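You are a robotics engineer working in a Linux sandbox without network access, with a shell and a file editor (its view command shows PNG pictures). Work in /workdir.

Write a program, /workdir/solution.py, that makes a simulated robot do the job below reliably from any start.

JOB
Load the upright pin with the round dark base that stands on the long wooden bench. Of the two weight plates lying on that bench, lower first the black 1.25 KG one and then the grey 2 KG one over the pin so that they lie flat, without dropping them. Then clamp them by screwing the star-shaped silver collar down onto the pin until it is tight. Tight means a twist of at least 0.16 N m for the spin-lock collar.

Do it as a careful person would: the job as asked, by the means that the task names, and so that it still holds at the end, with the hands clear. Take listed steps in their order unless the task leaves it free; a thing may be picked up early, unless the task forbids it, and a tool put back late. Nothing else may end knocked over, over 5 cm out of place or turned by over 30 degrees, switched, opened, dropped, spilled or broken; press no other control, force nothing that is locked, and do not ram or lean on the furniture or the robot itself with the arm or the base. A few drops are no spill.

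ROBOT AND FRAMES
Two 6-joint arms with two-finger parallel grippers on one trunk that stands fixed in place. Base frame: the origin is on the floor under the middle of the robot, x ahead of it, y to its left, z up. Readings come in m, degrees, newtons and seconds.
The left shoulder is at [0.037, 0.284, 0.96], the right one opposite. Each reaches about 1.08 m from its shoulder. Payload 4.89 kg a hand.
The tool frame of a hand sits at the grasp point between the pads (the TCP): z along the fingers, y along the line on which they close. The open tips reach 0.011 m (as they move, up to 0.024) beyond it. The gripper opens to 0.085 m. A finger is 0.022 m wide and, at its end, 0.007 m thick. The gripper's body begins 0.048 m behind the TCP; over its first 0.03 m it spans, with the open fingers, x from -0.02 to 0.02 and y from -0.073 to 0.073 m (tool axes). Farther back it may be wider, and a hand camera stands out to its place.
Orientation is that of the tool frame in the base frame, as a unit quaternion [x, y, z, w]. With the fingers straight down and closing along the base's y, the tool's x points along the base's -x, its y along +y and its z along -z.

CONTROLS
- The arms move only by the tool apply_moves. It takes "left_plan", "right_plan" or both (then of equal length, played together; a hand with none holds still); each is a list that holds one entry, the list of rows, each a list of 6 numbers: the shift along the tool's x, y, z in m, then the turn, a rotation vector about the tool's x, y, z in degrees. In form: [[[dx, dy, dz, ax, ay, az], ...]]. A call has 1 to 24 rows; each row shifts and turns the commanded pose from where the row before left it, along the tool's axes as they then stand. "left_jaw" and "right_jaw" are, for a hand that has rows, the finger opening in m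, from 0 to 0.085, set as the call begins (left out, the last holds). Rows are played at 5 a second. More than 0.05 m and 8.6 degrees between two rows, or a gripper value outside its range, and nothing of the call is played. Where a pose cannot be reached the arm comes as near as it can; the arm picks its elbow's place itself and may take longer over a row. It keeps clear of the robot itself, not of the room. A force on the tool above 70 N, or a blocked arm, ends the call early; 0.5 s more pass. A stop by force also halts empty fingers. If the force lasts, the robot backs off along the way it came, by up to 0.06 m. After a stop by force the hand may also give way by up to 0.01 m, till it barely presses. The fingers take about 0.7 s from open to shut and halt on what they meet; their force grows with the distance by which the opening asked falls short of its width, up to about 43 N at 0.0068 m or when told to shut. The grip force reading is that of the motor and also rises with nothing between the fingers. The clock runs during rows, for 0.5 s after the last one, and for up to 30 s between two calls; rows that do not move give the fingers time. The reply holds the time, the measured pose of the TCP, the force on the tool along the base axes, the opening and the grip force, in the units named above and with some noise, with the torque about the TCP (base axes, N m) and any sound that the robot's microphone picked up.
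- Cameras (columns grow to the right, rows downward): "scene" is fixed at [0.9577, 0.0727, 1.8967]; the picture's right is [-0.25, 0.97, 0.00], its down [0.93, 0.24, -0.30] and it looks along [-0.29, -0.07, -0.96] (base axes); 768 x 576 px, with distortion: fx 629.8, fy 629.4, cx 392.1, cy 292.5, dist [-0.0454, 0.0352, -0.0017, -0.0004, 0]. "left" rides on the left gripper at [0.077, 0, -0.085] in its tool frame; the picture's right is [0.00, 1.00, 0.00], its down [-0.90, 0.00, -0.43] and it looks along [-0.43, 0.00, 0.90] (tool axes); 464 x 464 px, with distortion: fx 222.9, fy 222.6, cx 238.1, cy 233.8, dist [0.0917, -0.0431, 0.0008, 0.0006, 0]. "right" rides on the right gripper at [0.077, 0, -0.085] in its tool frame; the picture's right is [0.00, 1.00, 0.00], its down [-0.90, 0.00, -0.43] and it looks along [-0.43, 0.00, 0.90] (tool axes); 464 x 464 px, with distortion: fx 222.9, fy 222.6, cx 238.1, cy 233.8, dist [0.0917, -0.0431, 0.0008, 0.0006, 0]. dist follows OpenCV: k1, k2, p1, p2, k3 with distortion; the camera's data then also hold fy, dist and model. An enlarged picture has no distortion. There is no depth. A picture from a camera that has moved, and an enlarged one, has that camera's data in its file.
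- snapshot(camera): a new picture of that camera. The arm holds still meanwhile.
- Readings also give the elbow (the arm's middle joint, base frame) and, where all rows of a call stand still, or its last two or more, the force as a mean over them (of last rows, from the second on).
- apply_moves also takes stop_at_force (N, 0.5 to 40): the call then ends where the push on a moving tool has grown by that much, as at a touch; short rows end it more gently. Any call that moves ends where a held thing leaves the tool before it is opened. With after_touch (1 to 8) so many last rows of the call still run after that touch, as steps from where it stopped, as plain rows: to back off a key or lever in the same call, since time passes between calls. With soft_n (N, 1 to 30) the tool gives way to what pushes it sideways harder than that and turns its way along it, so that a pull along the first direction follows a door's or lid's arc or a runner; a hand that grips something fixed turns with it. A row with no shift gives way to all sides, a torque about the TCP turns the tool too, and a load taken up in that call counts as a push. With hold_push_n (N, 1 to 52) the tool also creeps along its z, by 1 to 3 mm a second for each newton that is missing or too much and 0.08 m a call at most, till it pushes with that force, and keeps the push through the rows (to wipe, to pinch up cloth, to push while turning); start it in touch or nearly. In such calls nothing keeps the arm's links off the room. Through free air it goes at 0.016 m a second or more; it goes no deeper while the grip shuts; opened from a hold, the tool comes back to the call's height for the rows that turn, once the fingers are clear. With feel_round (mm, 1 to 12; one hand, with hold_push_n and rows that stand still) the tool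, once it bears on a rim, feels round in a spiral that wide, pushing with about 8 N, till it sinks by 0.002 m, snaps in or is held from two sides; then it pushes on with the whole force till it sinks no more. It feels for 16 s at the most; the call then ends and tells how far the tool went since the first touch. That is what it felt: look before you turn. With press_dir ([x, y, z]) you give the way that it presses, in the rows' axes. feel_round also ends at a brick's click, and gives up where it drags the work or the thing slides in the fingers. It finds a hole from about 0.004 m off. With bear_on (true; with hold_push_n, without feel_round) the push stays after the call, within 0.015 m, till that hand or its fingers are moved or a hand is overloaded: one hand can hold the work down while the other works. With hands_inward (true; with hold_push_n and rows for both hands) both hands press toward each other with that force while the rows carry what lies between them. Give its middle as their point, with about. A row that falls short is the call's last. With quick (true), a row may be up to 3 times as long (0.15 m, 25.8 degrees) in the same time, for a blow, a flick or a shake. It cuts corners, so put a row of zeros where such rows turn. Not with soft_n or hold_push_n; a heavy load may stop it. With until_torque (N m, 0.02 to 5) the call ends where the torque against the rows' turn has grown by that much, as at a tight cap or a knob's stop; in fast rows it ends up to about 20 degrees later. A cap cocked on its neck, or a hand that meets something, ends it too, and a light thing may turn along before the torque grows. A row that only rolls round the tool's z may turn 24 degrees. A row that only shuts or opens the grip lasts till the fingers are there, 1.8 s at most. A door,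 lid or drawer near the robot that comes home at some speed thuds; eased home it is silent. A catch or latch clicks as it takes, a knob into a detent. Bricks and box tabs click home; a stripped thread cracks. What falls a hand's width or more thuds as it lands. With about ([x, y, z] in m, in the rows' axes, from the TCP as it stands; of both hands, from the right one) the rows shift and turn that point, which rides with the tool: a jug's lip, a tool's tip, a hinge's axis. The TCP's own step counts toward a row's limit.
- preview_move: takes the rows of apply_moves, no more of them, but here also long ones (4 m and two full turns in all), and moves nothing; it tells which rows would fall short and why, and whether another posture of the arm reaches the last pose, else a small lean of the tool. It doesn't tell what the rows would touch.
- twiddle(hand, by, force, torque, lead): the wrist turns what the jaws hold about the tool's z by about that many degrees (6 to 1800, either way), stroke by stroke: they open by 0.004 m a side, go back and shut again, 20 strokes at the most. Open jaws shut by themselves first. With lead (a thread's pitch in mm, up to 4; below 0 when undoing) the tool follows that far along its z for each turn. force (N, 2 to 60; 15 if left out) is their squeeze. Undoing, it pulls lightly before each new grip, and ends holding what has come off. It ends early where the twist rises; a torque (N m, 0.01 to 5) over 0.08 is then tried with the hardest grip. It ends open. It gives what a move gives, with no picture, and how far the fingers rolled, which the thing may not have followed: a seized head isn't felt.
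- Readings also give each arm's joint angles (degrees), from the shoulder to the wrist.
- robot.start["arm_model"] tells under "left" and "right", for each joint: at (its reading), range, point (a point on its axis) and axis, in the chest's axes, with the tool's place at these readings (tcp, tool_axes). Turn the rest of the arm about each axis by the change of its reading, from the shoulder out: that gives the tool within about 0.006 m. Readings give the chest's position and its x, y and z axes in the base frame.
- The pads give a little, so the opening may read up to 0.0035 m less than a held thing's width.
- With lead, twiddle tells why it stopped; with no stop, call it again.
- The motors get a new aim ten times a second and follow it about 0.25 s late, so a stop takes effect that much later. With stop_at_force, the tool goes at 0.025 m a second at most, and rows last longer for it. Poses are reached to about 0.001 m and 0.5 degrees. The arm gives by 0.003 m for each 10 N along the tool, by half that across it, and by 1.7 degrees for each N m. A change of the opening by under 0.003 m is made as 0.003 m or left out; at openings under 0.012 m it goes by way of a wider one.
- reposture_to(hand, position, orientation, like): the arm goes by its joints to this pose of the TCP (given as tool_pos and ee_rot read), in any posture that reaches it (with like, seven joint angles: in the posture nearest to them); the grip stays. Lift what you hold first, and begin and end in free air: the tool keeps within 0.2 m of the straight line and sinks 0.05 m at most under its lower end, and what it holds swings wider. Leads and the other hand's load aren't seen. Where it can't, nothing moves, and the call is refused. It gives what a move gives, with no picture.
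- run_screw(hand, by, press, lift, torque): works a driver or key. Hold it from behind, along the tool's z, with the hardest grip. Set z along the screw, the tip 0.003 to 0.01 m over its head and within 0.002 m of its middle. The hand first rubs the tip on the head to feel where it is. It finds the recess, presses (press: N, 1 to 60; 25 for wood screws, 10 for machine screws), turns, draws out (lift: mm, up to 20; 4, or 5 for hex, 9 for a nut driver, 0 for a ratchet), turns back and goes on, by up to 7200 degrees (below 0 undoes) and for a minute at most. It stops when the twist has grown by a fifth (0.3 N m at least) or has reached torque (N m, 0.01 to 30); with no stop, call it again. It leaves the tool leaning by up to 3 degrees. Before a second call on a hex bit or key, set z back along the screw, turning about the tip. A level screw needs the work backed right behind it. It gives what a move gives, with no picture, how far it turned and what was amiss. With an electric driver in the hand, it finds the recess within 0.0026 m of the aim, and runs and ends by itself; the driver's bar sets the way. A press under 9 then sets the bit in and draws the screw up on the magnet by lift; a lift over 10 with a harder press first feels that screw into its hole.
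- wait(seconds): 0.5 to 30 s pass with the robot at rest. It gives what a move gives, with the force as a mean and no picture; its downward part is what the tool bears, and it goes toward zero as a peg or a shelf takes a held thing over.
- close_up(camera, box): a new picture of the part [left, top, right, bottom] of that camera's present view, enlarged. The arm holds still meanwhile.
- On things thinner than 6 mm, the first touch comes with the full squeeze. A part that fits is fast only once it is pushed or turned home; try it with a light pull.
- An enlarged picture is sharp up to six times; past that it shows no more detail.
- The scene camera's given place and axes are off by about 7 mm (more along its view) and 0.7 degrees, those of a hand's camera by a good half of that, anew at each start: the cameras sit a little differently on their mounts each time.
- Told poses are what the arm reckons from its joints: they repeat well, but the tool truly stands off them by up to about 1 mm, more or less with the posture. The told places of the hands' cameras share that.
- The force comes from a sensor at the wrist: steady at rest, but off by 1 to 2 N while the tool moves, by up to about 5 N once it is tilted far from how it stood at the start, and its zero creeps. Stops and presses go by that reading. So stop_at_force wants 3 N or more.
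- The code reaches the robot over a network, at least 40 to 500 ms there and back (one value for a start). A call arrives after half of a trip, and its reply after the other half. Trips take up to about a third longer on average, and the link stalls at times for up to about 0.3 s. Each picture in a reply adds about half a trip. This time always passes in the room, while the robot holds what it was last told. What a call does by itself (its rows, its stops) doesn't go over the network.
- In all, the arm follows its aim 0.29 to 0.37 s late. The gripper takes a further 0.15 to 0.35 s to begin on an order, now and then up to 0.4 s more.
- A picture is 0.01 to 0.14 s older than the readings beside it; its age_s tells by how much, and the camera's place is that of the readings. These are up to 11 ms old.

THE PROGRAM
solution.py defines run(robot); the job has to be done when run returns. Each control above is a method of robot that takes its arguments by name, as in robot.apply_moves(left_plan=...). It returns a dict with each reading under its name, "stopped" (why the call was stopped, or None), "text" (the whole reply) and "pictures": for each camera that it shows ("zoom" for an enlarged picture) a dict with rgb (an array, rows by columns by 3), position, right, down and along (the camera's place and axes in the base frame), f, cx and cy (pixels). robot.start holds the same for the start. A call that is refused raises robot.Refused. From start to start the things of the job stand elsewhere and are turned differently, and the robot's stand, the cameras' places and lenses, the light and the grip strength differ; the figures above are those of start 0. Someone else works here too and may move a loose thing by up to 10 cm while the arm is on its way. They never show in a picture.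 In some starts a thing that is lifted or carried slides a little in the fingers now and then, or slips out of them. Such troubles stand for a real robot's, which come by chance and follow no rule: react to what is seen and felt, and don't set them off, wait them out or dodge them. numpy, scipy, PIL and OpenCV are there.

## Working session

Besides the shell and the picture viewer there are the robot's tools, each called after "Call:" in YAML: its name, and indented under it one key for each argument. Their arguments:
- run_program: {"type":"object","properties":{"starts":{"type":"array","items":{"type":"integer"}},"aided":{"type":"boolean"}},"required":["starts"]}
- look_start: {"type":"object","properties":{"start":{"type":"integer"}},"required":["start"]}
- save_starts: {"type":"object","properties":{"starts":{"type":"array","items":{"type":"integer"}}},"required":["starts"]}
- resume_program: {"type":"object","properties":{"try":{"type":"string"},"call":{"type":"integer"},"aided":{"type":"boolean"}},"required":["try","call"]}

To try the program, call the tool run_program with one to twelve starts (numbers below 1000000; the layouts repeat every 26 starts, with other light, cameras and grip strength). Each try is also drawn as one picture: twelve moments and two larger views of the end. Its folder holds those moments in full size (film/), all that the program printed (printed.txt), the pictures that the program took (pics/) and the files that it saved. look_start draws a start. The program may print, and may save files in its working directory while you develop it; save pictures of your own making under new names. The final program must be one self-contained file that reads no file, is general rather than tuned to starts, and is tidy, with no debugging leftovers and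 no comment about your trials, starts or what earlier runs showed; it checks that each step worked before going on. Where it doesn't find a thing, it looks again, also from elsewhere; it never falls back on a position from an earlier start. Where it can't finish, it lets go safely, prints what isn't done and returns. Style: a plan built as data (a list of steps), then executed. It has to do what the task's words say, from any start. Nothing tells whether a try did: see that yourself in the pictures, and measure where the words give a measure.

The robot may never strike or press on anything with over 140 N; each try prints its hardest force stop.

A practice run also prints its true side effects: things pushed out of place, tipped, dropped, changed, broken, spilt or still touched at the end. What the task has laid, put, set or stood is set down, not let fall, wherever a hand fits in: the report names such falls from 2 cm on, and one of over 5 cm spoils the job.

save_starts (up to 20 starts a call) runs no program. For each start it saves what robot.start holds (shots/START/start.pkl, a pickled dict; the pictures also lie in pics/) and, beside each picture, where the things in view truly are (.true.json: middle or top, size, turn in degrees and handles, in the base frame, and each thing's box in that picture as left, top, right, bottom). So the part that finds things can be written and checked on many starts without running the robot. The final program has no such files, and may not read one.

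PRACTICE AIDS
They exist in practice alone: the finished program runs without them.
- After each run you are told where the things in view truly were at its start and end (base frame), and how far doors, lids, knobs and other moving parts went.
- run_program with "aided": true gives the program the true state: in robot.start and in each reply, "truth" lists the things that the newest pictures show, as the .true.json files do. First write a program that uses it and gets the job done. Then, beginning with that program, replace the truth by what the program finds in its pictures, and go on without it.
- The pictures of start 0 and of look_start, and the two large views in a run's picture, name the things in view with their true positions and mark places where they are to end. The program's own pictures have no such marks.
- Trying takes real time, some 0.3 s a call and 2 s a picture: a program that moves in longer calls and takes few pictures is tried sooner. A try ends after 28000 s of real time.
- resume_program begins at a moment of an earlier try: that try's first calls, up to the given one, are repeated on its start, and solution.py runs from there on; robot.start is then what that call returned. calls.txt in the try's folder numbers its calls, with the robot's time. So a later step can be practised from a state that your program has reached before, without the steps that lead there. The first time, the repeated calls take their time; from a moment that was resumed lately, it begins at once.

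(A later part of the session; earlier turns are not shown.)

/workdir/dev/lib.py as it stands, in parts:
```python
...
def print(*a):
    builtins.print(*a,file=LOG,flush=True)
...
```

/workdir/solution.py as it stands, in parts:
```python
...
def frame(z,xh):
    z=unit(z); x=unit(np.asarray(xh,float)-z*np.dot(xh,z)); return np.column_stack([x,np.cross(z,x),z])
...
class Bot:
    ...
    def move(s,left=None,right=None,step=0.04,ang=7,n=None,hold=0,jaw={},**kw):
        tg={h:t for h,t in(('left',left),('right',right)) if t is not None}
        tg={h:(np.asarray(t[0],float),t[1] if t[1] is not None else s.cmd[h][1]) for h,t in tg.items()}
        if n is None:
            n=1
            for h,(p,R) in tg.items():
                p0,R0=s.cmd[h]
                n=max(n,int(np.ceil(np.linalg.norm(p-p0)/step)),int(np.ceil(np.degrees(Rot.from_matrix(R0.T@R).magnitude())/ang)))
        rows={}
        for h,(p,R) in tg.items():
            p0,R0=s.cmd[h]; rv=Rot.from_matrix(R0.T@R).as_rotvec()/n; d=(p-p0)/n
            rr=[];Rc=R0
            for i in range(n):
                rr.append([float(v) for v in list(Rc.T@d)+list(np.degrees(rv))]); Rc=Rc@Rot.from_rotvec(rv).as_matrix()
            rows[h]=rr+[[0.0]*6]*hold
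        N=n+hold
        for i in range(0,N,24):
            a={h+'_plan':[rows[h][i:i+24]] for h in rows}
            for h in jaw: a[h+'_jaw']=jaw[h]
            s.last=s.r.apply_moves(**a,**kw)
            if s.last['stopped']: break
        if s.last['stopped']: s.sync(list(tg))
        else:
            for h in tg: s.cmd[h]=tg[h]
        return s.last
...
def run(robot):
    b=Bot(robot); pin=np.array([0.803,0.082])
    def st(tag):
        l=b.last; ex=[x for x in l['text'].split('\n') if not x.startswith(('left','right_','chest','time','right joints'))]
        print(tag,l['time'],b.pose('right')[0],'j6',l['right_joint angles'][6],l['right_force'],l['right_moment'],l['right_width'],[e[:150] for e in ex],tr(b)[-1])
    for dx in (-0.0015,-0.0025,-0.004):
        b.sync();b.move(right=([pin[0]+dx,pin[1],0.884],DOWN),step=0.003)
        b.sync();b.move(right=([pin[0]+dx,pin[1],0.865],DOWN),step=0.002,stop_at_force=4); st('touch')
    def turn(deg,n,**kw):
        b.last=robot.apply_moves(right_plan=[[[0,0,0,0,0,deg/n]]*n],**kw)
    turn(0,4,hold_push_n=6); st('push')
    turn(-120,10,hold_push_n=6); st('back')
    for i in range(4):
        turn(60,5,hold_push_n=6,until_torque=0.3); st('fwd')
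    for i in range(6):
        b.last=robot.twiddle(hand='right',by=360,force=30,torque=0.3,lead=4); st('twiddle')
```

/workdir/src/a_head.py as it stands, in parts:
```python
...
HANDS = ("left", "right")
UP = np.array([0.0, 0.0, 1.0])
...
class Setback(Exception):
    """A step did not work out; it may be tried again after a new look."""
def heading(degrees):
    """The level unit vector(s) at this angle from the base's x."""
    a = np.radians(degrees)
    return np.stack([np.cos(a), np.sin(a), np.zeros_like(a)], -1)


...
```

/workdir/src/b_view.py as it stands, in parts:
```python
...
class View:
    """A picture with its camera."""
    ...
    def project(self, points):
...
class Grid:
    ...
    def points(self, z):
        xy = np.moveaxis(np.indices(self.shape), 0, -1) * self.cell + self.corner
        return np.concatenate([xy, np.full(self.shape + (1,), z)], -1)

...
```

View /workdir/v/a.png

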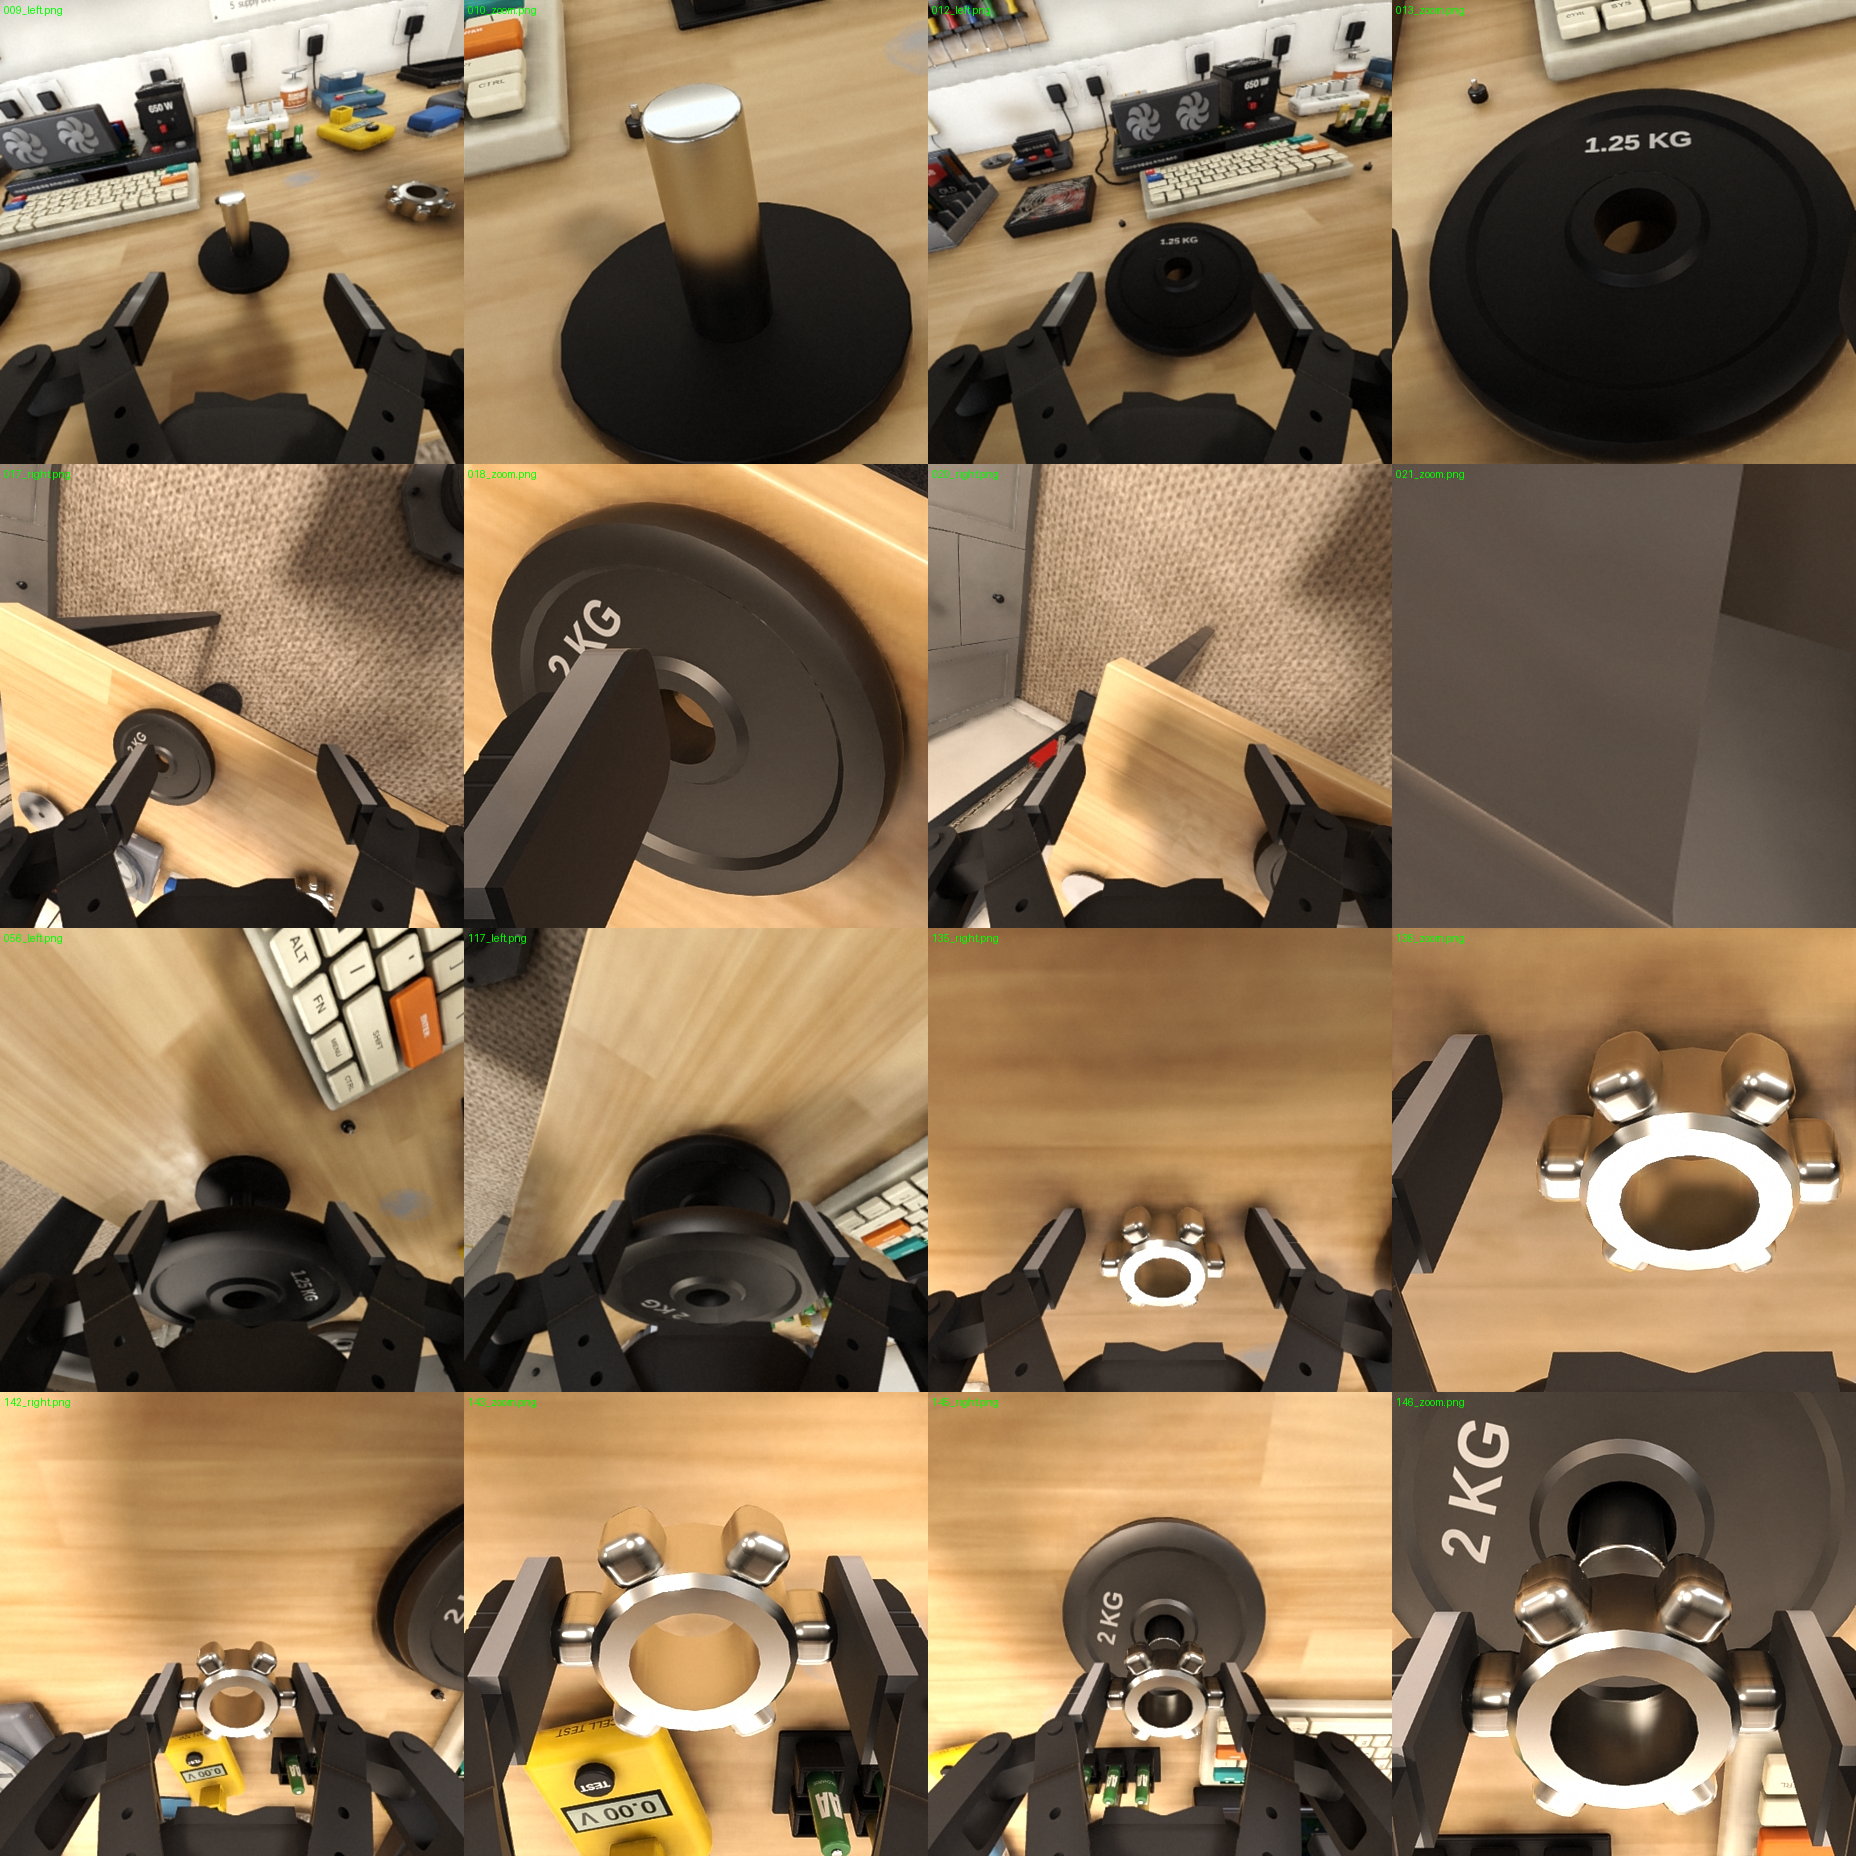

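```bash
cd /workdir; python3 - <<'E'
import pickle,json,numpy as np
np.set_printoptions(precision=4,suppress=True,linewidth=200)
from scipy.spatial.transform import Rotation as R
for s in range(26):
    d=pickle.load(open(f'shots/{s}/start.pkl','rb'))
    t=[x for x in json.load(open(f'shots/{s}/pics/000_scene.true.json'))['things'] if x['name'] in('weight plate','loading pin','spin-lock collar')]
    c=d['pictures']['left']; Rt=R.from_quat(d['left_ee_rot']).as_matrix()
    print(s,d['chest position'],d['left_tool_pos'],d['right_tool_pos'],np.array(d['pictures']['scene']['position']),Rt.T@(np.array(c['position'])-d['left_tool_pos']),Rt.T@c['along'],round(c['f']),[(x['name'][:1],x['centre'][:2]) for x in t])
c,r=pickle.load(open('runs/008_start0/co_az.pkl','rb'))
print({k:v for k,v in c.items() if k!='rgb'}); print(r)
c,r=pickle.load(open('runs/008_start0/co_a.pkl','rb'))
print({k:v for k,v in c.items() if k!='rgb'})
E
```

```text
0 [0.0, 0.0001, 0.9601] [0.522, 0.2045, 1.063] [0.5097, -0.2332, 1.1085] [0.9577 0.0727 1.8967] [ 0.0769 -0.0005 -0.0859] [-0.4306 -0.0002  0.9025] 223 [('w', [0.796, 0.407]), ('l', [0.803, 0.082]), ('w', [0.735, -0.397])]
1 [0.0, 0.0, 0.9599] [0.5069, 0.2388, 1.1072] [0.5141, -0.2234, 1.0979] [ 0.9169 -0.1534  1.9931] [ 0.0772 -0.0001 -0.0856] [-0.4299  0.0001  0.9028] 223 [('w', [0.793, 0.417]), ('l', [0.805, 0.011]), ('w', [0.832, -0.504])]
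2 [-0.0001, 0.0, 0.96] [0.5454, 0.2327, 1.0479] [0.6013, -0.2402, 1.0948] [0.9167 0.0003 1.8721] [ 0.0771 -0.0001 -0.0856] [-0.4289  0.0001  0.9033] 223 [('w', [0.793, 0.334]), ('l', [0.754, 0.101]), ('w', [0.772, -0.349]), ('s', [0.82, -0.07])]
3 [-0.0, 0.0, 0.96] [0.5194, 0.2999, 1.0892] [0.6455, -0.2511, 1.0961] [ 0.8288 -0.2992  1.8783] [ 0.077  -0.0003 -0.0861] [-0.4296  0.0005  0.903 ] 223 [('w', [0.78, 0.44]), ('l', [0.738, 0.12]), ('w', [0.861, -0.333]), ('s', [0.87, -0.07])]
4 [-0.0001, 0.0, 0.9601] [0.6517, 0.2682, 1.0436] [0.5747, -0.2112, 1.0913] [ 0.8039 -0.0031  1.8321] [ 0.0772  0.     -0.0857] [-0.4312 -0.0006  0.9022] 223 [('w', [0.764, 0.219]), ('l', [0.912, 0.038]), ('w', [0.804, -0.334])]
5 [-0.0001, -0.0001, 0.96] [0.6209, 0.2724, 1.0678] [0.6342, -0.3187, 1.1148] [ 0.9271 -0.0298  1.8866] [ 0.077  -0.0001 -0.0858] [-0.4293 -0.0006  0.9032] 223 [('w', [0.838, 0.328]), ('l', [0.821, 0.093]), ('w', [0.789, -0.41])]
6 [-0.0, 0.0002, 0.96] [0.6466, 0.3226, 1.0763] [0.5291, -0.1854, 1.1132] [0.599  0.4166 1.9565] [ 0.0769 -0.0001 -0.086 ] [-0.4299  0.0008  0.9029] 223 [('w', [0.709, 0.555]), ('l', [0.704, 0.111]), ('w', [0.722, -0.371])]
7 [-0.0, 0.0, 0.9602] [0.5348, 0.1681, 1.0623] [0.5592, -0.2857, 1.109] [0.9302 0.1834 1.8268] [ 0.0774 -0.0002 -0.0857] [-0.4312 -0.0003  0.9023] 223 [('w', [0.845, 0.261]), ('l', [0.749, -0.028]), ('w', [0.839, -0.367])]
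8 [0.0, 0.0, 0.96] [0.3647, 0.6461, 1.058] [0.5345, -0.1689, 1.0914] [0.8348 0.1198 2.0123] [ 0.0769 -0.0001 -0.0858] [-0.4312  0.001   0.9022] 223 [('w', [0.86, 0.348]), ('l', [0.856, 0.175]), ('w', [0.838, -0.358])]
9 [0.0, -0.0001, 0.9599] [0.3857, 0.6144, 1.0494] [0.5201, -0.2081, 1.0717] [ 0.6705 -0.0255  2.0325] [ 0.0773 -0.0002 -0.0858] [-0.4313  0.0003  0.9022] 223 [('w', [0.84, 0.278]), ('l', [0.809, 0.052]), ('w', [0.842, -0.387])]
10 [0.0, -0.0001, 0.96] [0.6246, 0.2923, 1.1001] [0.5424, -0.1413, 1.0489] [0.9213 0.186  1.8821] [ 0.0773 -0.0002 -0.0859] [-0.4308  0.0004  0.9025] 223 [('w', [0.822, 0.408]), ('l', [0.828, 0.161]), ('w', [0.766, -0.336]), ('s', [0.87, -0.02])]
11 [0.0, -0.0, 0.96] [0.6396, 0.3837, 1.1177] [0.5296, -0.1839, 1.088] [0.9288 0.0971 1.9221] [ 0.0772 -0.0001 -0.0855] [-0.4304  0.0011  0.9026] 223 [('w', [0.799, 0.412]), ('l', [0.795, 0.086]), ('w', [0.767, -0.387])]
12 [0.0, -0.0001, 0.9599] [0.605, 0.2715, 1.0783] [0.5411, -0.1466, 1.0602] [ 1.1701 -0.2038  2.2481] [ 0.0771 -0.0002 -0.0857] [-0.43   -0.0004  0.9029] 223 [('w', [0.789, 0.413]), ('l', [0.737, 0.095]), ('w', [0.817, -0.438]), ('s', [0.87, -0.07])]
13 [-0.0001, -0.0002, 0.96] [0.6637, 0.2506, 1.0395] [0.6433, -0.2611, 1.0526] [0.7623 0.1379 1.8575] [ 0.077  -0.     -0.0856] [-0.4302  0.0019  0.9028] 223 [('w', [0.831, 0.324]), ('l', [0.755, 0.031]), ('w', [0.83, -0.225]), ('s', [0.87, -0.07])]
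14 [0.0001, 0.0, 0.9601] [0.5003, 0.2525, 1.1172] [0.5238, -0.1999, 1.1099] [0.9671 0.0857 1.7761] [ 0.0771 -0.0001 -0.0857] [-0.431   0.0007  0.9023] 223 [('w', [0.766, 0.299]), ('l', [0.863, 0.129]), ('w', [0.802, -0.236])]
15 [0.0002, -0.0001, 0.96] [0.5796, 0.1842, 1.1351] [0.6184, -0.2342, 1.0384] [0.9012 0.0282 1.9149] [ 0.0771 -0.0001 -0.0856] [-0.4292  0.0001  0.9032] 223 [('w', [0.745, 0.381]), ('l', [0.846, 0.06]), ('w', [0.702, -0.463]), ('s', [0.82, -0.07])]
16 [-0.0001, 0.0, 0.9598] [0.5201, 0.2099, 1.1291] [0.5842, -0.2853, 1.1357] [0.9772 0.0257 1.9467] [ 0.0771 -0.0002 -0.0857] [-0.4306  0.0007  0.9026] 223 [('w', [0.806, 0.4]), ('l', [0.738, 0.06]), ('w', [0.821, -0.454])]
17 [-0.0, 0.0, 0.9599] [0.6522, 0.4093, 1.081] [0.5589, -0.2454, 1.1068] [ 0.9744 -0.044   1.905 ] [ 0.0772  0.     -0.086 ] [-0.4293 -0.0003  0.9031] 223 [('w', [0.824, 0.403]), ('l', [0.782, 0.133]), ('w', [0.838, -0.386])]
18 [0.0001, 0.0, 0.9601] [0.3875, 0.6191, 1.0447] [0.5323, -0.1754, 1.1103] [0.8825 0.4522 1.927 ] [ 0.077  -0.0001 -0.0861] [-0.4312 -0.0001  0.9023] 223 [('w', [0.855, 0.34]), ('l', [0.863, 0.047]), ('w', [0.839, -0.331])]
19 [-0.0, 0.0001, 0.9601] [0.6125, 0.304, 1.0836] [0.6739, -0.2556, 1.0717] [0.9467 0.0237 1.8641] [ 0.0773 -0.0003 -0.0857] [-0.4308  0.0033  0.9025] 223 [('w', [0.764, 0.318]), ('l', [0.757, 0.022]), ('w', [0.823, -0.33]), ('s', [0.87, -0.12])]
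20 [0.0001, -0.0001, 0.9599] [0.5364, 0.164, 1.0751] [0.6041, -0.2317, 1.0954] [0.8565 0.0807 1.8547] [ 0.0771 -0.0003 -0.086 ] [-0.4299 -0.0005  0.9029] 223 [('w', [0.814, 0.32]), ('l', [0.737, -0.024]), ('w', [0.781, -0.275]), ('s', [0.87, -0.07])]
21 [0.0001, 0.0, 0.96] [0.4906, 0.2708, 1.1083] [0.6665, -0.2953, 1.048] [ 1.0213 -0.1564  1.8855] [ 0.0775  0.     -0.086 ] [-0.4317  0.0012  0.902 ] 223 [('w', [0.865, 0.419]), ('l', [0.952, 0.037]), ('w', [0.832, -0.353]), ('s', [0.92, -0.07])]
22 [0.0, -0.0001, 0.96] [0.5204, 0.2086, 1.1008] [0.6009, -0.2244, 1.1302] [0.9151 0.1496 1.7336] [ 0.0772 -0.0001 -0.0856] [-0.4311  0.0001  0.9024] 223 [('w', [0.804, 0.266]), ('l', [0.71, 0.046]), ('w', [0.716, -0.165])]
23 [-0.0001, -0.0001, 0.9602] [0.6143, 0.2384, 1.0688] [0.5445, -0.1343, 1.0854] [ 0.5022 -0.0802  1.831 ] [ 0.077   0.0001 -0.0859] [-0.4301  0.0015  0.9028] 223 [('w', [0.713, 0.353]), ('l', [0.879, 0.086]), ('w', [0.797, -0.269]), ('s', [0.82, -0.02])]
24 [0.0002, -0.0, 0.9601] [0.5264, 0.1928, 1.0615] [0.6147, -0.2246, 1.103] [ 0.8372 -0.163   1.9276] [ 0.0772  0.0002 -0.0858] [-0.4324  0.0008  0.9017] 223 [('w', [0.82, 0.312]), ('l', [0.808, 0.097]), ('w', [0.817, -0.451]), ('s', [0.87, -0.07])]
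25 [0.0001, -0.0002, 0.9601] [0.6194, 0.2703, 1.0743] [0.5233, -0.2004, 1.1312] [ 1.291  -0.0068  2.2306] [ 0.0768 -0.0001 -0.0855] [-0.4307  0.0004  0.9026] 223 [('w', [0.782, 0.398]), ('l', [0.808, 0.034]), ('w', [0.828, -0.48])]
{'position': array([ 0.7315, -0.1052,  0.8756]), 'right': array([ 0.0021,  1.    , -0.0001]), 'down': array([ 0.9016, -0.0018,  0.4326]), 'along': array([ 0.4326, -0.0009, -0.9017]), 'f': 554.0, 'cx': 306.3, 'cy': -7.1, 'age_s': 0.127}
{'stopped': None, 'text': '2.49 times; it has an f, cx and cy of its own', '2.49 times; it has an f, cx and cy of its own': '', 'truth': [{'name': 'weight plate', 'centre': [0.803, 0.081, 0.8], 'size': [0.16, 0.16, 0.02], 'yaw': -103.0, 'tilt': 0, 'foot_top_z': [0.79, 0.81]}, {'name': 'loading pin', 'centre': [0.803, 0.082, 0.819], 'size': [0.1, 0.1, 0.078], 'yaw': -83.0, 'tilt': 0, 'foot_top_z': [0.78, 0.858]}, {'name': 'weight plate', 'centre': [0.802, 0.082, 0.82], 'size': [0.156, 0.156, 0.02], 'yaw': 164.0, 'tilt': 0, 'foot_top_z': [0.81, 0.83]}, {'name': 'spin-lock collar', 'centre': [0.822, -0.106, 0.791], 'size': [0.062, 0.06, 0.022], 'yaw': -91.0, 'tilt': 0, 'foot_top_z': [0.78, 0.802]}, {'name': 'battery tester test button', 'centre': [0.994, -0.17, 0.809], 'handles': [[0.994, -0.17, 0.812]], 'moves': 'slides', 'axis': [0.0, 0.0, -1.0], 'now': -0.0, 'shut_open': [0.0, 0.002]}, {'name': 'rechargeable battery', 'centre': [1.012, -0.054, 0.808], 'size': [0.014, 0.014, 0.049], 'yaw': -90.0, 'tilt': 0, 'foot_top_z': [0.784, 0.833]}, {'name': 'rechargeable battery', 'centre': [1.012, -0.018, 0.808], 'size': [0.014, 0.014, 0.049], 'yaw': -90.0, 'tilt': 0, 'foot_top_z': [0.784, 0.833]}, {'name': 'battery tester', 'centre': [1.03, -0.16, 0.804], 'size': [0.075, 0.11, 0.048], 'yaw': -74.0, 'tilt': 0, 'foot_top_z':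 [0.78, 0.828]}, {'name': 'thumb screw', 'centre': [0.92, 0.1, 0.786], 'size': [0.01, 0.01, 0.013], 'yaw': 30.0, 'tilt': 0, 'foot_top_z': [0.78, 0.793]}, {'name': 'rechargeable battery', 'centre': [1.012, 0.018, 0.808], 'size': [0.014, 0.014, 0.049], 'yaw': -90.0, 'tilt': 0, 'foot_top_z': [0.784, 0.833]}, {'name': 'battery caddy', 'centre': [1.03, 0.0, 0.79], 'size': [0.15, 0.07, 0.02], 'yaw': -90.0, 'tilt': 0, 'foot_top_z': [0.78, 0.8]}, {'name': 'alkaline battery', 'centre': [1.048, -0.018, 0.808], 'size': [0.014, 0.014, 0.049], 'yaw': -90.0, 'tilt': 0, 'foot_top_z': [0.784, 0.833]}, {'name': 'rechargeable battery', 'centre': [1.012, 0.054, 0.808], 'size': [0.014, 0.014, 0.049], 'yaw': -90.0, 'tilt': 0, 'foot_top_z': [0.784, 0.833]}, {'name': 'felt wiping block', 'centre': [1.0, -0.28, 0.795], 'size': [0.065, 0.045, 0.03], 'yaw': -75.0, 'tilt': 0, 'foot_top_z': [0.78, 0.81]}, {'name': 'alkaline battery', 'centre': [1.048, 0.018, 0.808], 'size': [0.014, 0.014, 0.049], 'yaw': -90.0, 'tilt': 0, 'foot_top_z': [0.784, 0.833]}, {'name': 'cream keyboard second control key', 'centre': [0.926, 0.149, 0.806], 'handles': [[0.926, 0.149, 0.81]], 'moves': 'slides', 'axis': [0.0, 0.0, -1.0], 'now': -0.0, 'shut_open': [0.0, 0.004]}]}
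{'position': array([ 0.7315, -0.1052,  0.8756]), 'right': array([ 0.0021,  1.    , -0.0002]), 'down': array([ 0.9017, -0.0017,  0.4325]), 'along': array([ 0.4325, -0.001 , -0.9017]), 'f': 222.9, 'cx': 238.1, 'cy': 233.8, 'fy': 222.6, 'dist': array([ 0.0917, -0.0431,  0.0008,  0.0006,  0.    ]), 'model': 'radial', 'age_s': 0.138}
```

```bash
cd /workdir; cat > src/c_rig.py <<'E'


# ---------------------------------------------------------------- arms

JAW_OPEN = 0.085
MAX_STRETCH, MAX_ROLL = 0.800, 160.0
# The open gripper with its camera, as balls (x, y, z, radius) in the tool frame.
GRIPPER = np.array([(0.0, 0.046, 0.001, 0.012), (0.0, -0.046, 0.001, 0.012),
                    (0.0, 0.052, -0.020, 0.015), (0.0, -0.052, -0.020, 0.015),
                    (0.0, 0.054, -0.050, 0.021), (0.0, -0.054, -0.050, 0.021),
                    (0.0, 0.018, -0.070, 0.025), (0.0, -0.018, -0.070, 0.025),
                    (0.075, 0.0, -0.095, 0.030)])


def unit(v):
    return v / np.linalg.norm(v, axis=-1, keepdims=True)


def dot(a, b):
    return np.sum(a * b, -1)


def bearing(v):
    return np.degrees(np.arctan2(v[..., 1], v[..., 0]))


def wrap(degrees, period=360.0):
    return (degrees + period / 2) % period - period / 2


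def tipped(way, tilt):
    """The direction down, tipped by tilt degrees toward the heading way."""
    return heading(way) * np.sin(np.radians(tilt)) - UP * np.cos(np.radians(tilt))


class Pose(namedtuple("Pose", "at yaw along")):
    """A tool pose: fingers down, camera looking toward yaw, then tipped to point along.

    The fields may be arrays of many poses.
    """

    @classmethod
    def read(cls, position, quaternion):
        _, y, z = Rotation.from_quat(quaternion).as_matrix().T
        level = y + y[2] / (1 - z[2]) * (z - UP)
        return cls(np.array(position, float), float(bearing(level)) - 90.0, z)

    @property
    def axes(self):
        y, z = np.broadcast_arrays(heading(self.yaw + 90.0), self.along)
        y = y - (dot(y, z) / (1 - z[..., 2]))[..., None] * (z - UP)
        return np.stack([np.cross(y, z), y, z], -1)

    def shifted(self, shift):
        return self._replace(at=self.at + shift)

    def at_height(self, z):
        return self.shifted(UP * (z - self.at[2]))

    def balls(self):
        """The middles of the gripper's balls."""
        return self.at[..., None, :] + GRIPPER[:, :3] @ np.swapaxes(self.axes, -1, -2)


def arm_posture(hand, pose):
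    """How far the arm is stretched (m) at a pose, and the heading in which it then points."""
    side = 1 if hand == "left" else -1
    wrist = pose.at - 0.242 * pose.along - (0.06, 0.42 * side, 0.96)
    way = bearing(wrist) + side * np.degrees(np.arcsin(0.134 / np.linalg.norm(wrist[..., :2], axis=-1)))
    span = wrist - 0.1 * unit(np.cross(pose.along, heading(way + 90.0)))
    return np.hypot(dot(span, heading(way)), span[..., 2]), way


def shortfall(hand, pose):
    """By how much (m) a pose lies out of the arm's reach; zero if it is within."""
    stretch, way = arm_posture(hand, pose)
    return np.maximum(stretch - MAX_STRETCH, 0) + (np.abs(wrap(pose.yaw - way)) > MAX_ROLL)


def rows_of(path):
    """The rows of apply_moves that lead through a list of poses."""
    rows = []
    for a, b in zip(path, path[1:]):
        turn = Rotation.from_matrix(a.axes.T @ b.axes).as_rotvec(degrees=True)
        rows.append([float(v) for v in (*((b.at - a.at) @ a.axes), *turn)])
    return rows


class Rig:
    """Moves and feels with the arms. Every move starts from the measured pose."""

    def __init__(self, robot):
        self.robot = robot
        self.reading = robot.start

    def call(self, control, **arguments):
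        try:
            reply = getattr(self.robot, control)(**arguments)
        except self.robot.Refused as refusal:
            raise Setback(f"{control} was refused: {refusal}") from refusal
        if "left_tool_pos" in reply:
            self.reading = reply
        return reply

    def pose(self, hand):
        return Pose.read(self.reading[hand + "_tool_pos"], self.reading[hand + "_ee_rot"])

    def force(self, hand):
        return np.array(self.reading[hand + "_force"], float)

    def moment(self, hand):
        return np.array(self.reading[hand + "_moment"], float)

    def width(self, hand):
        return self.reading[hand + "_width"]

    def play(self, rows, jaw=None, rest=0, **options):
        """Play one call's rows for each hand. Tells whether a stop that was asked for ended it."""
        for hand, plan in rows.items():
            options[hand + "_plan"] = [plan + [[0.0] * 6] * rest]
            if jaw is not None:
                options[hand + "_jaw"] = jaw
        stopped = self.call("apply_moves", **options)["stopped"]
        if stopped and not ("stop_at_force" in options or "until_torque" in options):
            raise Setback(stopped)
        return bool(stopped)

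    def follow(self, paths, **options):
        """Lead each hand through its list of poses. Tells whether a stop ended the way."""
        for first in range(0, len(next(iter(paths.values()))), 20):
            parts = {hand: path[first:first + 20] for hand, path in paths.items()}
            if self.play({h: rows_of([self.pose(h)] + part) for h, part in parts.items()}, **options):
                return True
            if any(np.linalg.norm(self.pose(h).at - part[-1].at) > 0.012 for h, part in parts.items()):
                raise Setback("an arm fell short of its aim")
        return False

    def move(self, aims, step=0.035, **options):
        """Move each hand straight to its aim. Tells whether a stop ended the way."""
        ends, count = {}, 1
        for hand, aim in aims.items():
            a, b = (p._replace(yaw=way + wrap(p.yaw - way))
                    for p in (self.pose(hand), aim) for way in [arm_posture(hand, p)[1]])
            turn = abs(b.yaw - a.yaw) + np.degrees(np.linalg.norm(b.along - a.along))
            count = max(count, int(np.linalg.norm(b.at - a.at) / step) + 1, int(turn / 7.0) + 1)
            ends[hand] = a, b
        shares = np.arange(1, count + 1) / count
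        return self.follow({hand: [Pose(a.at + s * (b.at - a.at), a.yaw + s * (b.yaw - a.yaw),
                                        unit(a.along + s * (b.along - a.along))) for s in shares]
                            for hand, (a, b) in ends.items()}, **options)

    def settle(self, aims):
        """Take out what a move has left of the way, and come to rest."""
        for _ in range(4):
            self.move(aims, rest=2)
            if all(np.linalg.norm(self.pose(h).at - aim.at) < 0.0005 for h, aim in aims.items()):
                break

    def jaws(self, hands, opening):
        self.play({hand: [] for hand in hands}, jaw=opening, rest=6)
E
cat > dev/pre.py <<'E'
import pickle, builtins, time
np.set_printoptions(precision=4, suppress=True, linewidth=200)
_LOG=open('log.txt','w')
def log(*a):
    builtins.print(*a,file=_LOG,flush=True)
E
cat > dev/c1.py <<'E'
MOUNT=np.array([0.077,0,-0.0857])
def zoom(rig,robot,hand,c,half,name,meta):
    s=robot.start; cam=s['pictures'][hand]; p0=Pose.read(s[hand+'_tool_pos'],s[hand+'_ee_rot']); p=rig.pose(hand)
    v=View(cam); T=p.axes@p0.axes.T; v.origin=p.at+T@(v.origin-p0.at); v.axes=T@v.axes
    u=v.project(c); h=half/np.linalg.norm(c-v.origin)*v.focal[0]*1.05
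    u=np.clip(u,h+1,462-h)
    r=rig.call('close_up',camera=hand,box=[float(u[0]-h),float(u[1]-h),float(u[0]+h),float(u[1]+h)])
    DATA.append(dict(hand=hand,name=name,meta=meta,pic=r['pictures']['zoom'],pose=tuple(p),truth=r.get('truth')))
DATA=[]
def run(robot):
    rig=Rig(robot)
    park={h:Pose(np.array([0.45,0.42*s,1.05]),0.0,-UP) for h,s in zip(HANDS,(1,-1))}
    rig.move(park)
    r=rig.call('snapshot',camera='scene'); log(r.keys())
    T=[t for t in r['truth'] if t['name'] in('weight plate','loading pin','spin-lock collar')]
    DATA.append(dict(name='scene',pic=r['pictures']['scene'],truth=r['truth']))
    pl=sorted([t['centre'] for t in T if t['name']=='weight plate'],key=lambda c:-c[1])
    pin=[t['centre'] for t in T if t['name']=='loading pin'][0]
    for hand,plate in zip(HANDS,pl):
        for name,c,half in(('plate',at_height(plate,0.79),0.10),('pin',at_height(pin,0.80),0.075)):
            way=float(arm_posture(hand,Pose(c,0.0,-UP))[1])
            for roll,d,tilt,dw in((0,0.14,22,0),(0,0.22,22,0),(110,0.22,22,0),(110,0.14,22,0),(-110,0.14,22,0),(-110,0.22,22,0),(0,0.14,0,0),(0,0.16,35,0),(0,0.16,28,50),(0,0.16,28,-50)):
                al=tipped(way+dw,tilt); P=Pose(c-d*al,way+roll,al)
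                if shortfall(hand,P)>0: log('skip',hand,name,roll,d,tilt,dw); continue
                t=rig.reading['time']
                if roll==0 and d==0.14 and tilt==22: rig.move({hand:P.at_height(0.96)})
                rig.move({hand:P},rest=2); e=rig.pose(hand)
                log(hand,name,roll,d,tilt,dw,'err',(e.at-P.at)*1e3,round(wrap(e.yaw-P.yaw),2),e.along-P.along,'t',rig.reading['time'])
                zoom(rig,robot,hand,c,half,name,(roll,d,tilt,dw))
            rig.move({hand:rig.pose(hand).at_height(0.96)})
        for y in (0.12,0.42):
            P=Pose(np.array([0.70,y*(1 if hand=='left' else -1),1.10]),0.0,tipped(0.0,15))
            rig.move({hand:P},rest=2); r=rig.call('snapshot',camera=hand)
            DATA.append(dict(hand=hand,name='over',pic=r['pictures'][hand],pose=tuple(rig.pose(hand)),truth=r.get('truth')))
        rig.move({hand:park[hand]})
    pickle.dump(DATA,open('data.pkl','wb'))
E
cat src/a_head.py src/b_view.py src/c_rig.py dev/pre.py dev/c1.py > solution.py
python3 - <<'E'
exec(open('src/a_head.py').read()+open('src/b_view.py').read()+open('src/c_rig.py').read())
P=Pose(np.array([.8,.1,.9]),37.0,tipped(80.0,25))
print(P.axes, np.linalg.det(P.axes)); print(Pose.read(P.at,Rotation.from_matrix(P.axes).as_quat()))
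print(Pose(np.zeros(3),0.0,-UP).axes)
print(Rotation.from_euler('ZY',[37,155],degrees=True).as_matrix()-Pose(np.zeros(3),37.0,tipped(37.0,25)).axes)
print(arm_posture('left',Pose(np.array([0.522,0.2045,1.063]),0.0,-UP)))
E
```

```text
[[-0.78673676 -0.61291078  0.07338689]
 [-0.53433388  0.73570833  0.41619774]
 [-0.30908343  0.28822496 -0.90630779]] 0.9999999999999999
Pose(at=array([0.8, 0.1, 0.9]), yaw=37.000000000000014, along=array([ 0.07338689,  0.41619774, -0.90630779]))
[[-1.000000e+00  6.123234e-17 -0.000000e+00]
 [ 6.123234e-17  1.000000e+00 -0.000000e+00]
 [ 0.000000e+00  0.000000e+00 -1.000000e+00]]
[[-1.11022302e-16  1.11022302e-16  0.00000000e+00]
 [ 1.11022302e-16  1.11022302e-16  5.55111512e-17]
 [-1.11022302e-16  5.55111512e-17  1.11022302e-16]]
(np.float64(0.5220927554877939), np.float64(-9.767224542012869))
```

Call:
run_program:
  starts: [0,21,12]
  aided: true

```text
start 0: the program ran to its end; ended at 167 s after 102 calls; force stops 0; side effects: none; picture: runs/011_start0/film.png
truly, at the start (base frame, m): weight plate middle [0.796, 0.407, 0.79], turned -103.0 degrees; loading pin middle [0.803, 0.082, 0.819], turned -83.0 degrees; weight plate middle [0.735, -0.397, 0.79], turned 164.0 degrees
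truly, at the end (base frame, m): weight plate middle [0.796, 0.407, 0.79], turned -103.0 degrees; loading pin middle [0.803, 0.082, 0.819], turned -83.0 degrees; weight plate middle [0.735, -0.397, 0.79], turned 164.0 degrees
truly, parts that move: cream keyboard control key slides from 0 (shut) to 4 (open) mm: -0 at the start, -0 to -0 on the way, -0 at the end; cream keyboard sys key slides from 0 (shut) to 4 (open) mm: -0 at the start, -0 to -0 on the way, -0 at the end; cream keyboard alt key slides from 0 (shut) to 4 (open) mm: -0 at the start, -0 to -0 on the way, -0 at the end; cream keyboard shift key slides from 0 (shut) to 4 (open) mm: -0 at the start, -0 to -0 on the way, -0 at the end; cream keyboard z key slides from 0 (shut) to 4 (open) mm: -0 at the start, -0 to -0 on the way, -0 at the end; cream keyboard x key slides from 0 (shut) to 4 (open) mm: -0 at the start, -0 to -0 on the way, -0 at the end; cream keyboard space key slides from 0 (shut) to 4 (open) mm: -0 at the start, -0 to -0 on the way, -0 at the end; cream keyboard c key slides from 0 (shut) to 4 (open) mm: -0 at the start, -0 to -0 on the way, -0 at the end

start 21: the program ran to its end; ended at 166 s after 98 calls; force stops 0; side effects: none; picture: runs/011_start21/film.png
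truly, at the start (base frame, m): weight plate middle [0.865, 0.419, 0.79], turned 165.0 degrees; loading pin middle [0.952, 0.037, 0.819], turned 167.0 degrees; weight plate middle [0.832, -0.353, 0.79], turned 119.0 degrees; spin-lock collar middle [0.92, -0.07, 0.791], turned -90.0 degrees
truly, at the end (base frame, m): weight plate middle [0.865, 0.419, 0.79], turned 165.0 degrees; loading pin middle [0.862, 0.023, 0.819], turned 168.0 degrees; weight plate middle [0.832, -0.353, 0.79], turned 119.0 degrees
truly, parts that move: cream keyboard alt key slides from 0 (shut) to 4 (open) mm: -0 at the start, -0 to -0 on the way, -0 at the end; cream keyboard sys key slides from 0 (shut) to 4 (open) mm: -0 at the start, -0 to -0 on the way, -0 at the end; cream keyboard control key slides from 0 (shut) to 4 (open) mm: -0 at the start, -0 to -0 on the way, -0 at the end; cream keyboard space key slides from 0 (shut) to 4 (open) mm: -0 at the start, -0 to -0 on the way, -0 at the end; cream keyboard x key slides from 0 (shut) to 4 (open) mm: -0 at the start, -0 to -0 on the way, -0 at the end; cream keyboard z key slides from 0 (shut) to 4 (open) mm: -0 at the start, -0 to -0 on the way, -0 at the end; cream keyboard c key slides from 0 (shut) to 4 (open) mm: -0 at the start, -0 to -0 on the way, -0 at the end; cream keyboard shift key slides from 0 (shut) to 4 (open) mm: -0 at the start, -0 to -0 on the way, -0 at the end

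start 12: the program ran to its end; ended at 165 s after 104 calls; force stops 0; side effects: none; picture: runs/011_start12/film.png
truly, at the start (base frame, m): weight plate middle [0.789, 0.413, 0.79], turned 106.0 degrees; loading pin middle [0.737, 0.095, 0.819], turned -74.0 degrees; weight plate middle [0.817, -0.438, 0.79], turned 43.0 degrees; spin-lock collar middle [0.87, -0.07, 0.791], turned -90.0 degrees
truly, at the end (base frame, m): weight plate middle [0.789, 0.413, 0.79], turned 106.0 degrees; loading pin middle [0.737, 0.095, 0.819], turned -74.0 degrees; weight plate middle [0.817, -0.438, 0.79], turned 43.0 degrees
truly, parts that move: cream keyboard alt key slides from 0 (shut) to 4 (open) mm: -0 at the start, -0 to -0 on the way, -0 at the end; cream keyboard sys key slides from 0 (shut) to 4 (open) mm: -0 at the start, -0 to -0 on the way, -0 at the end; cream keyboard control key slides from 0 (shut) to 4 (open) mm: -0 at the start, -0 to -0 on the way, -0 at the end; cream keyboard space key slides from 0 (shut) to 4 (open) mm: -0 at the start, -0 to -0 on the way, -0 at the end; cream keyboard x key slides from 0 (shut) to 4 (open) mm: -0 at the start, -0 to -0 on the way, -0 at the end; cream keyboard z key slides from 0 (shut) to 4 (open) mm: -0 at the start, -0 to -0 on the way, -0 at the end; cream keyboard c key slides from 0 (shut) to 4 (open) mm: -0 at the start, -0 to -0 on the way, -0 at the end; cream keyboard v key slides from 0 (shut) to 4 (open) mm: -0 at the start, -0 to -0 on the way, -0 at the end
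```

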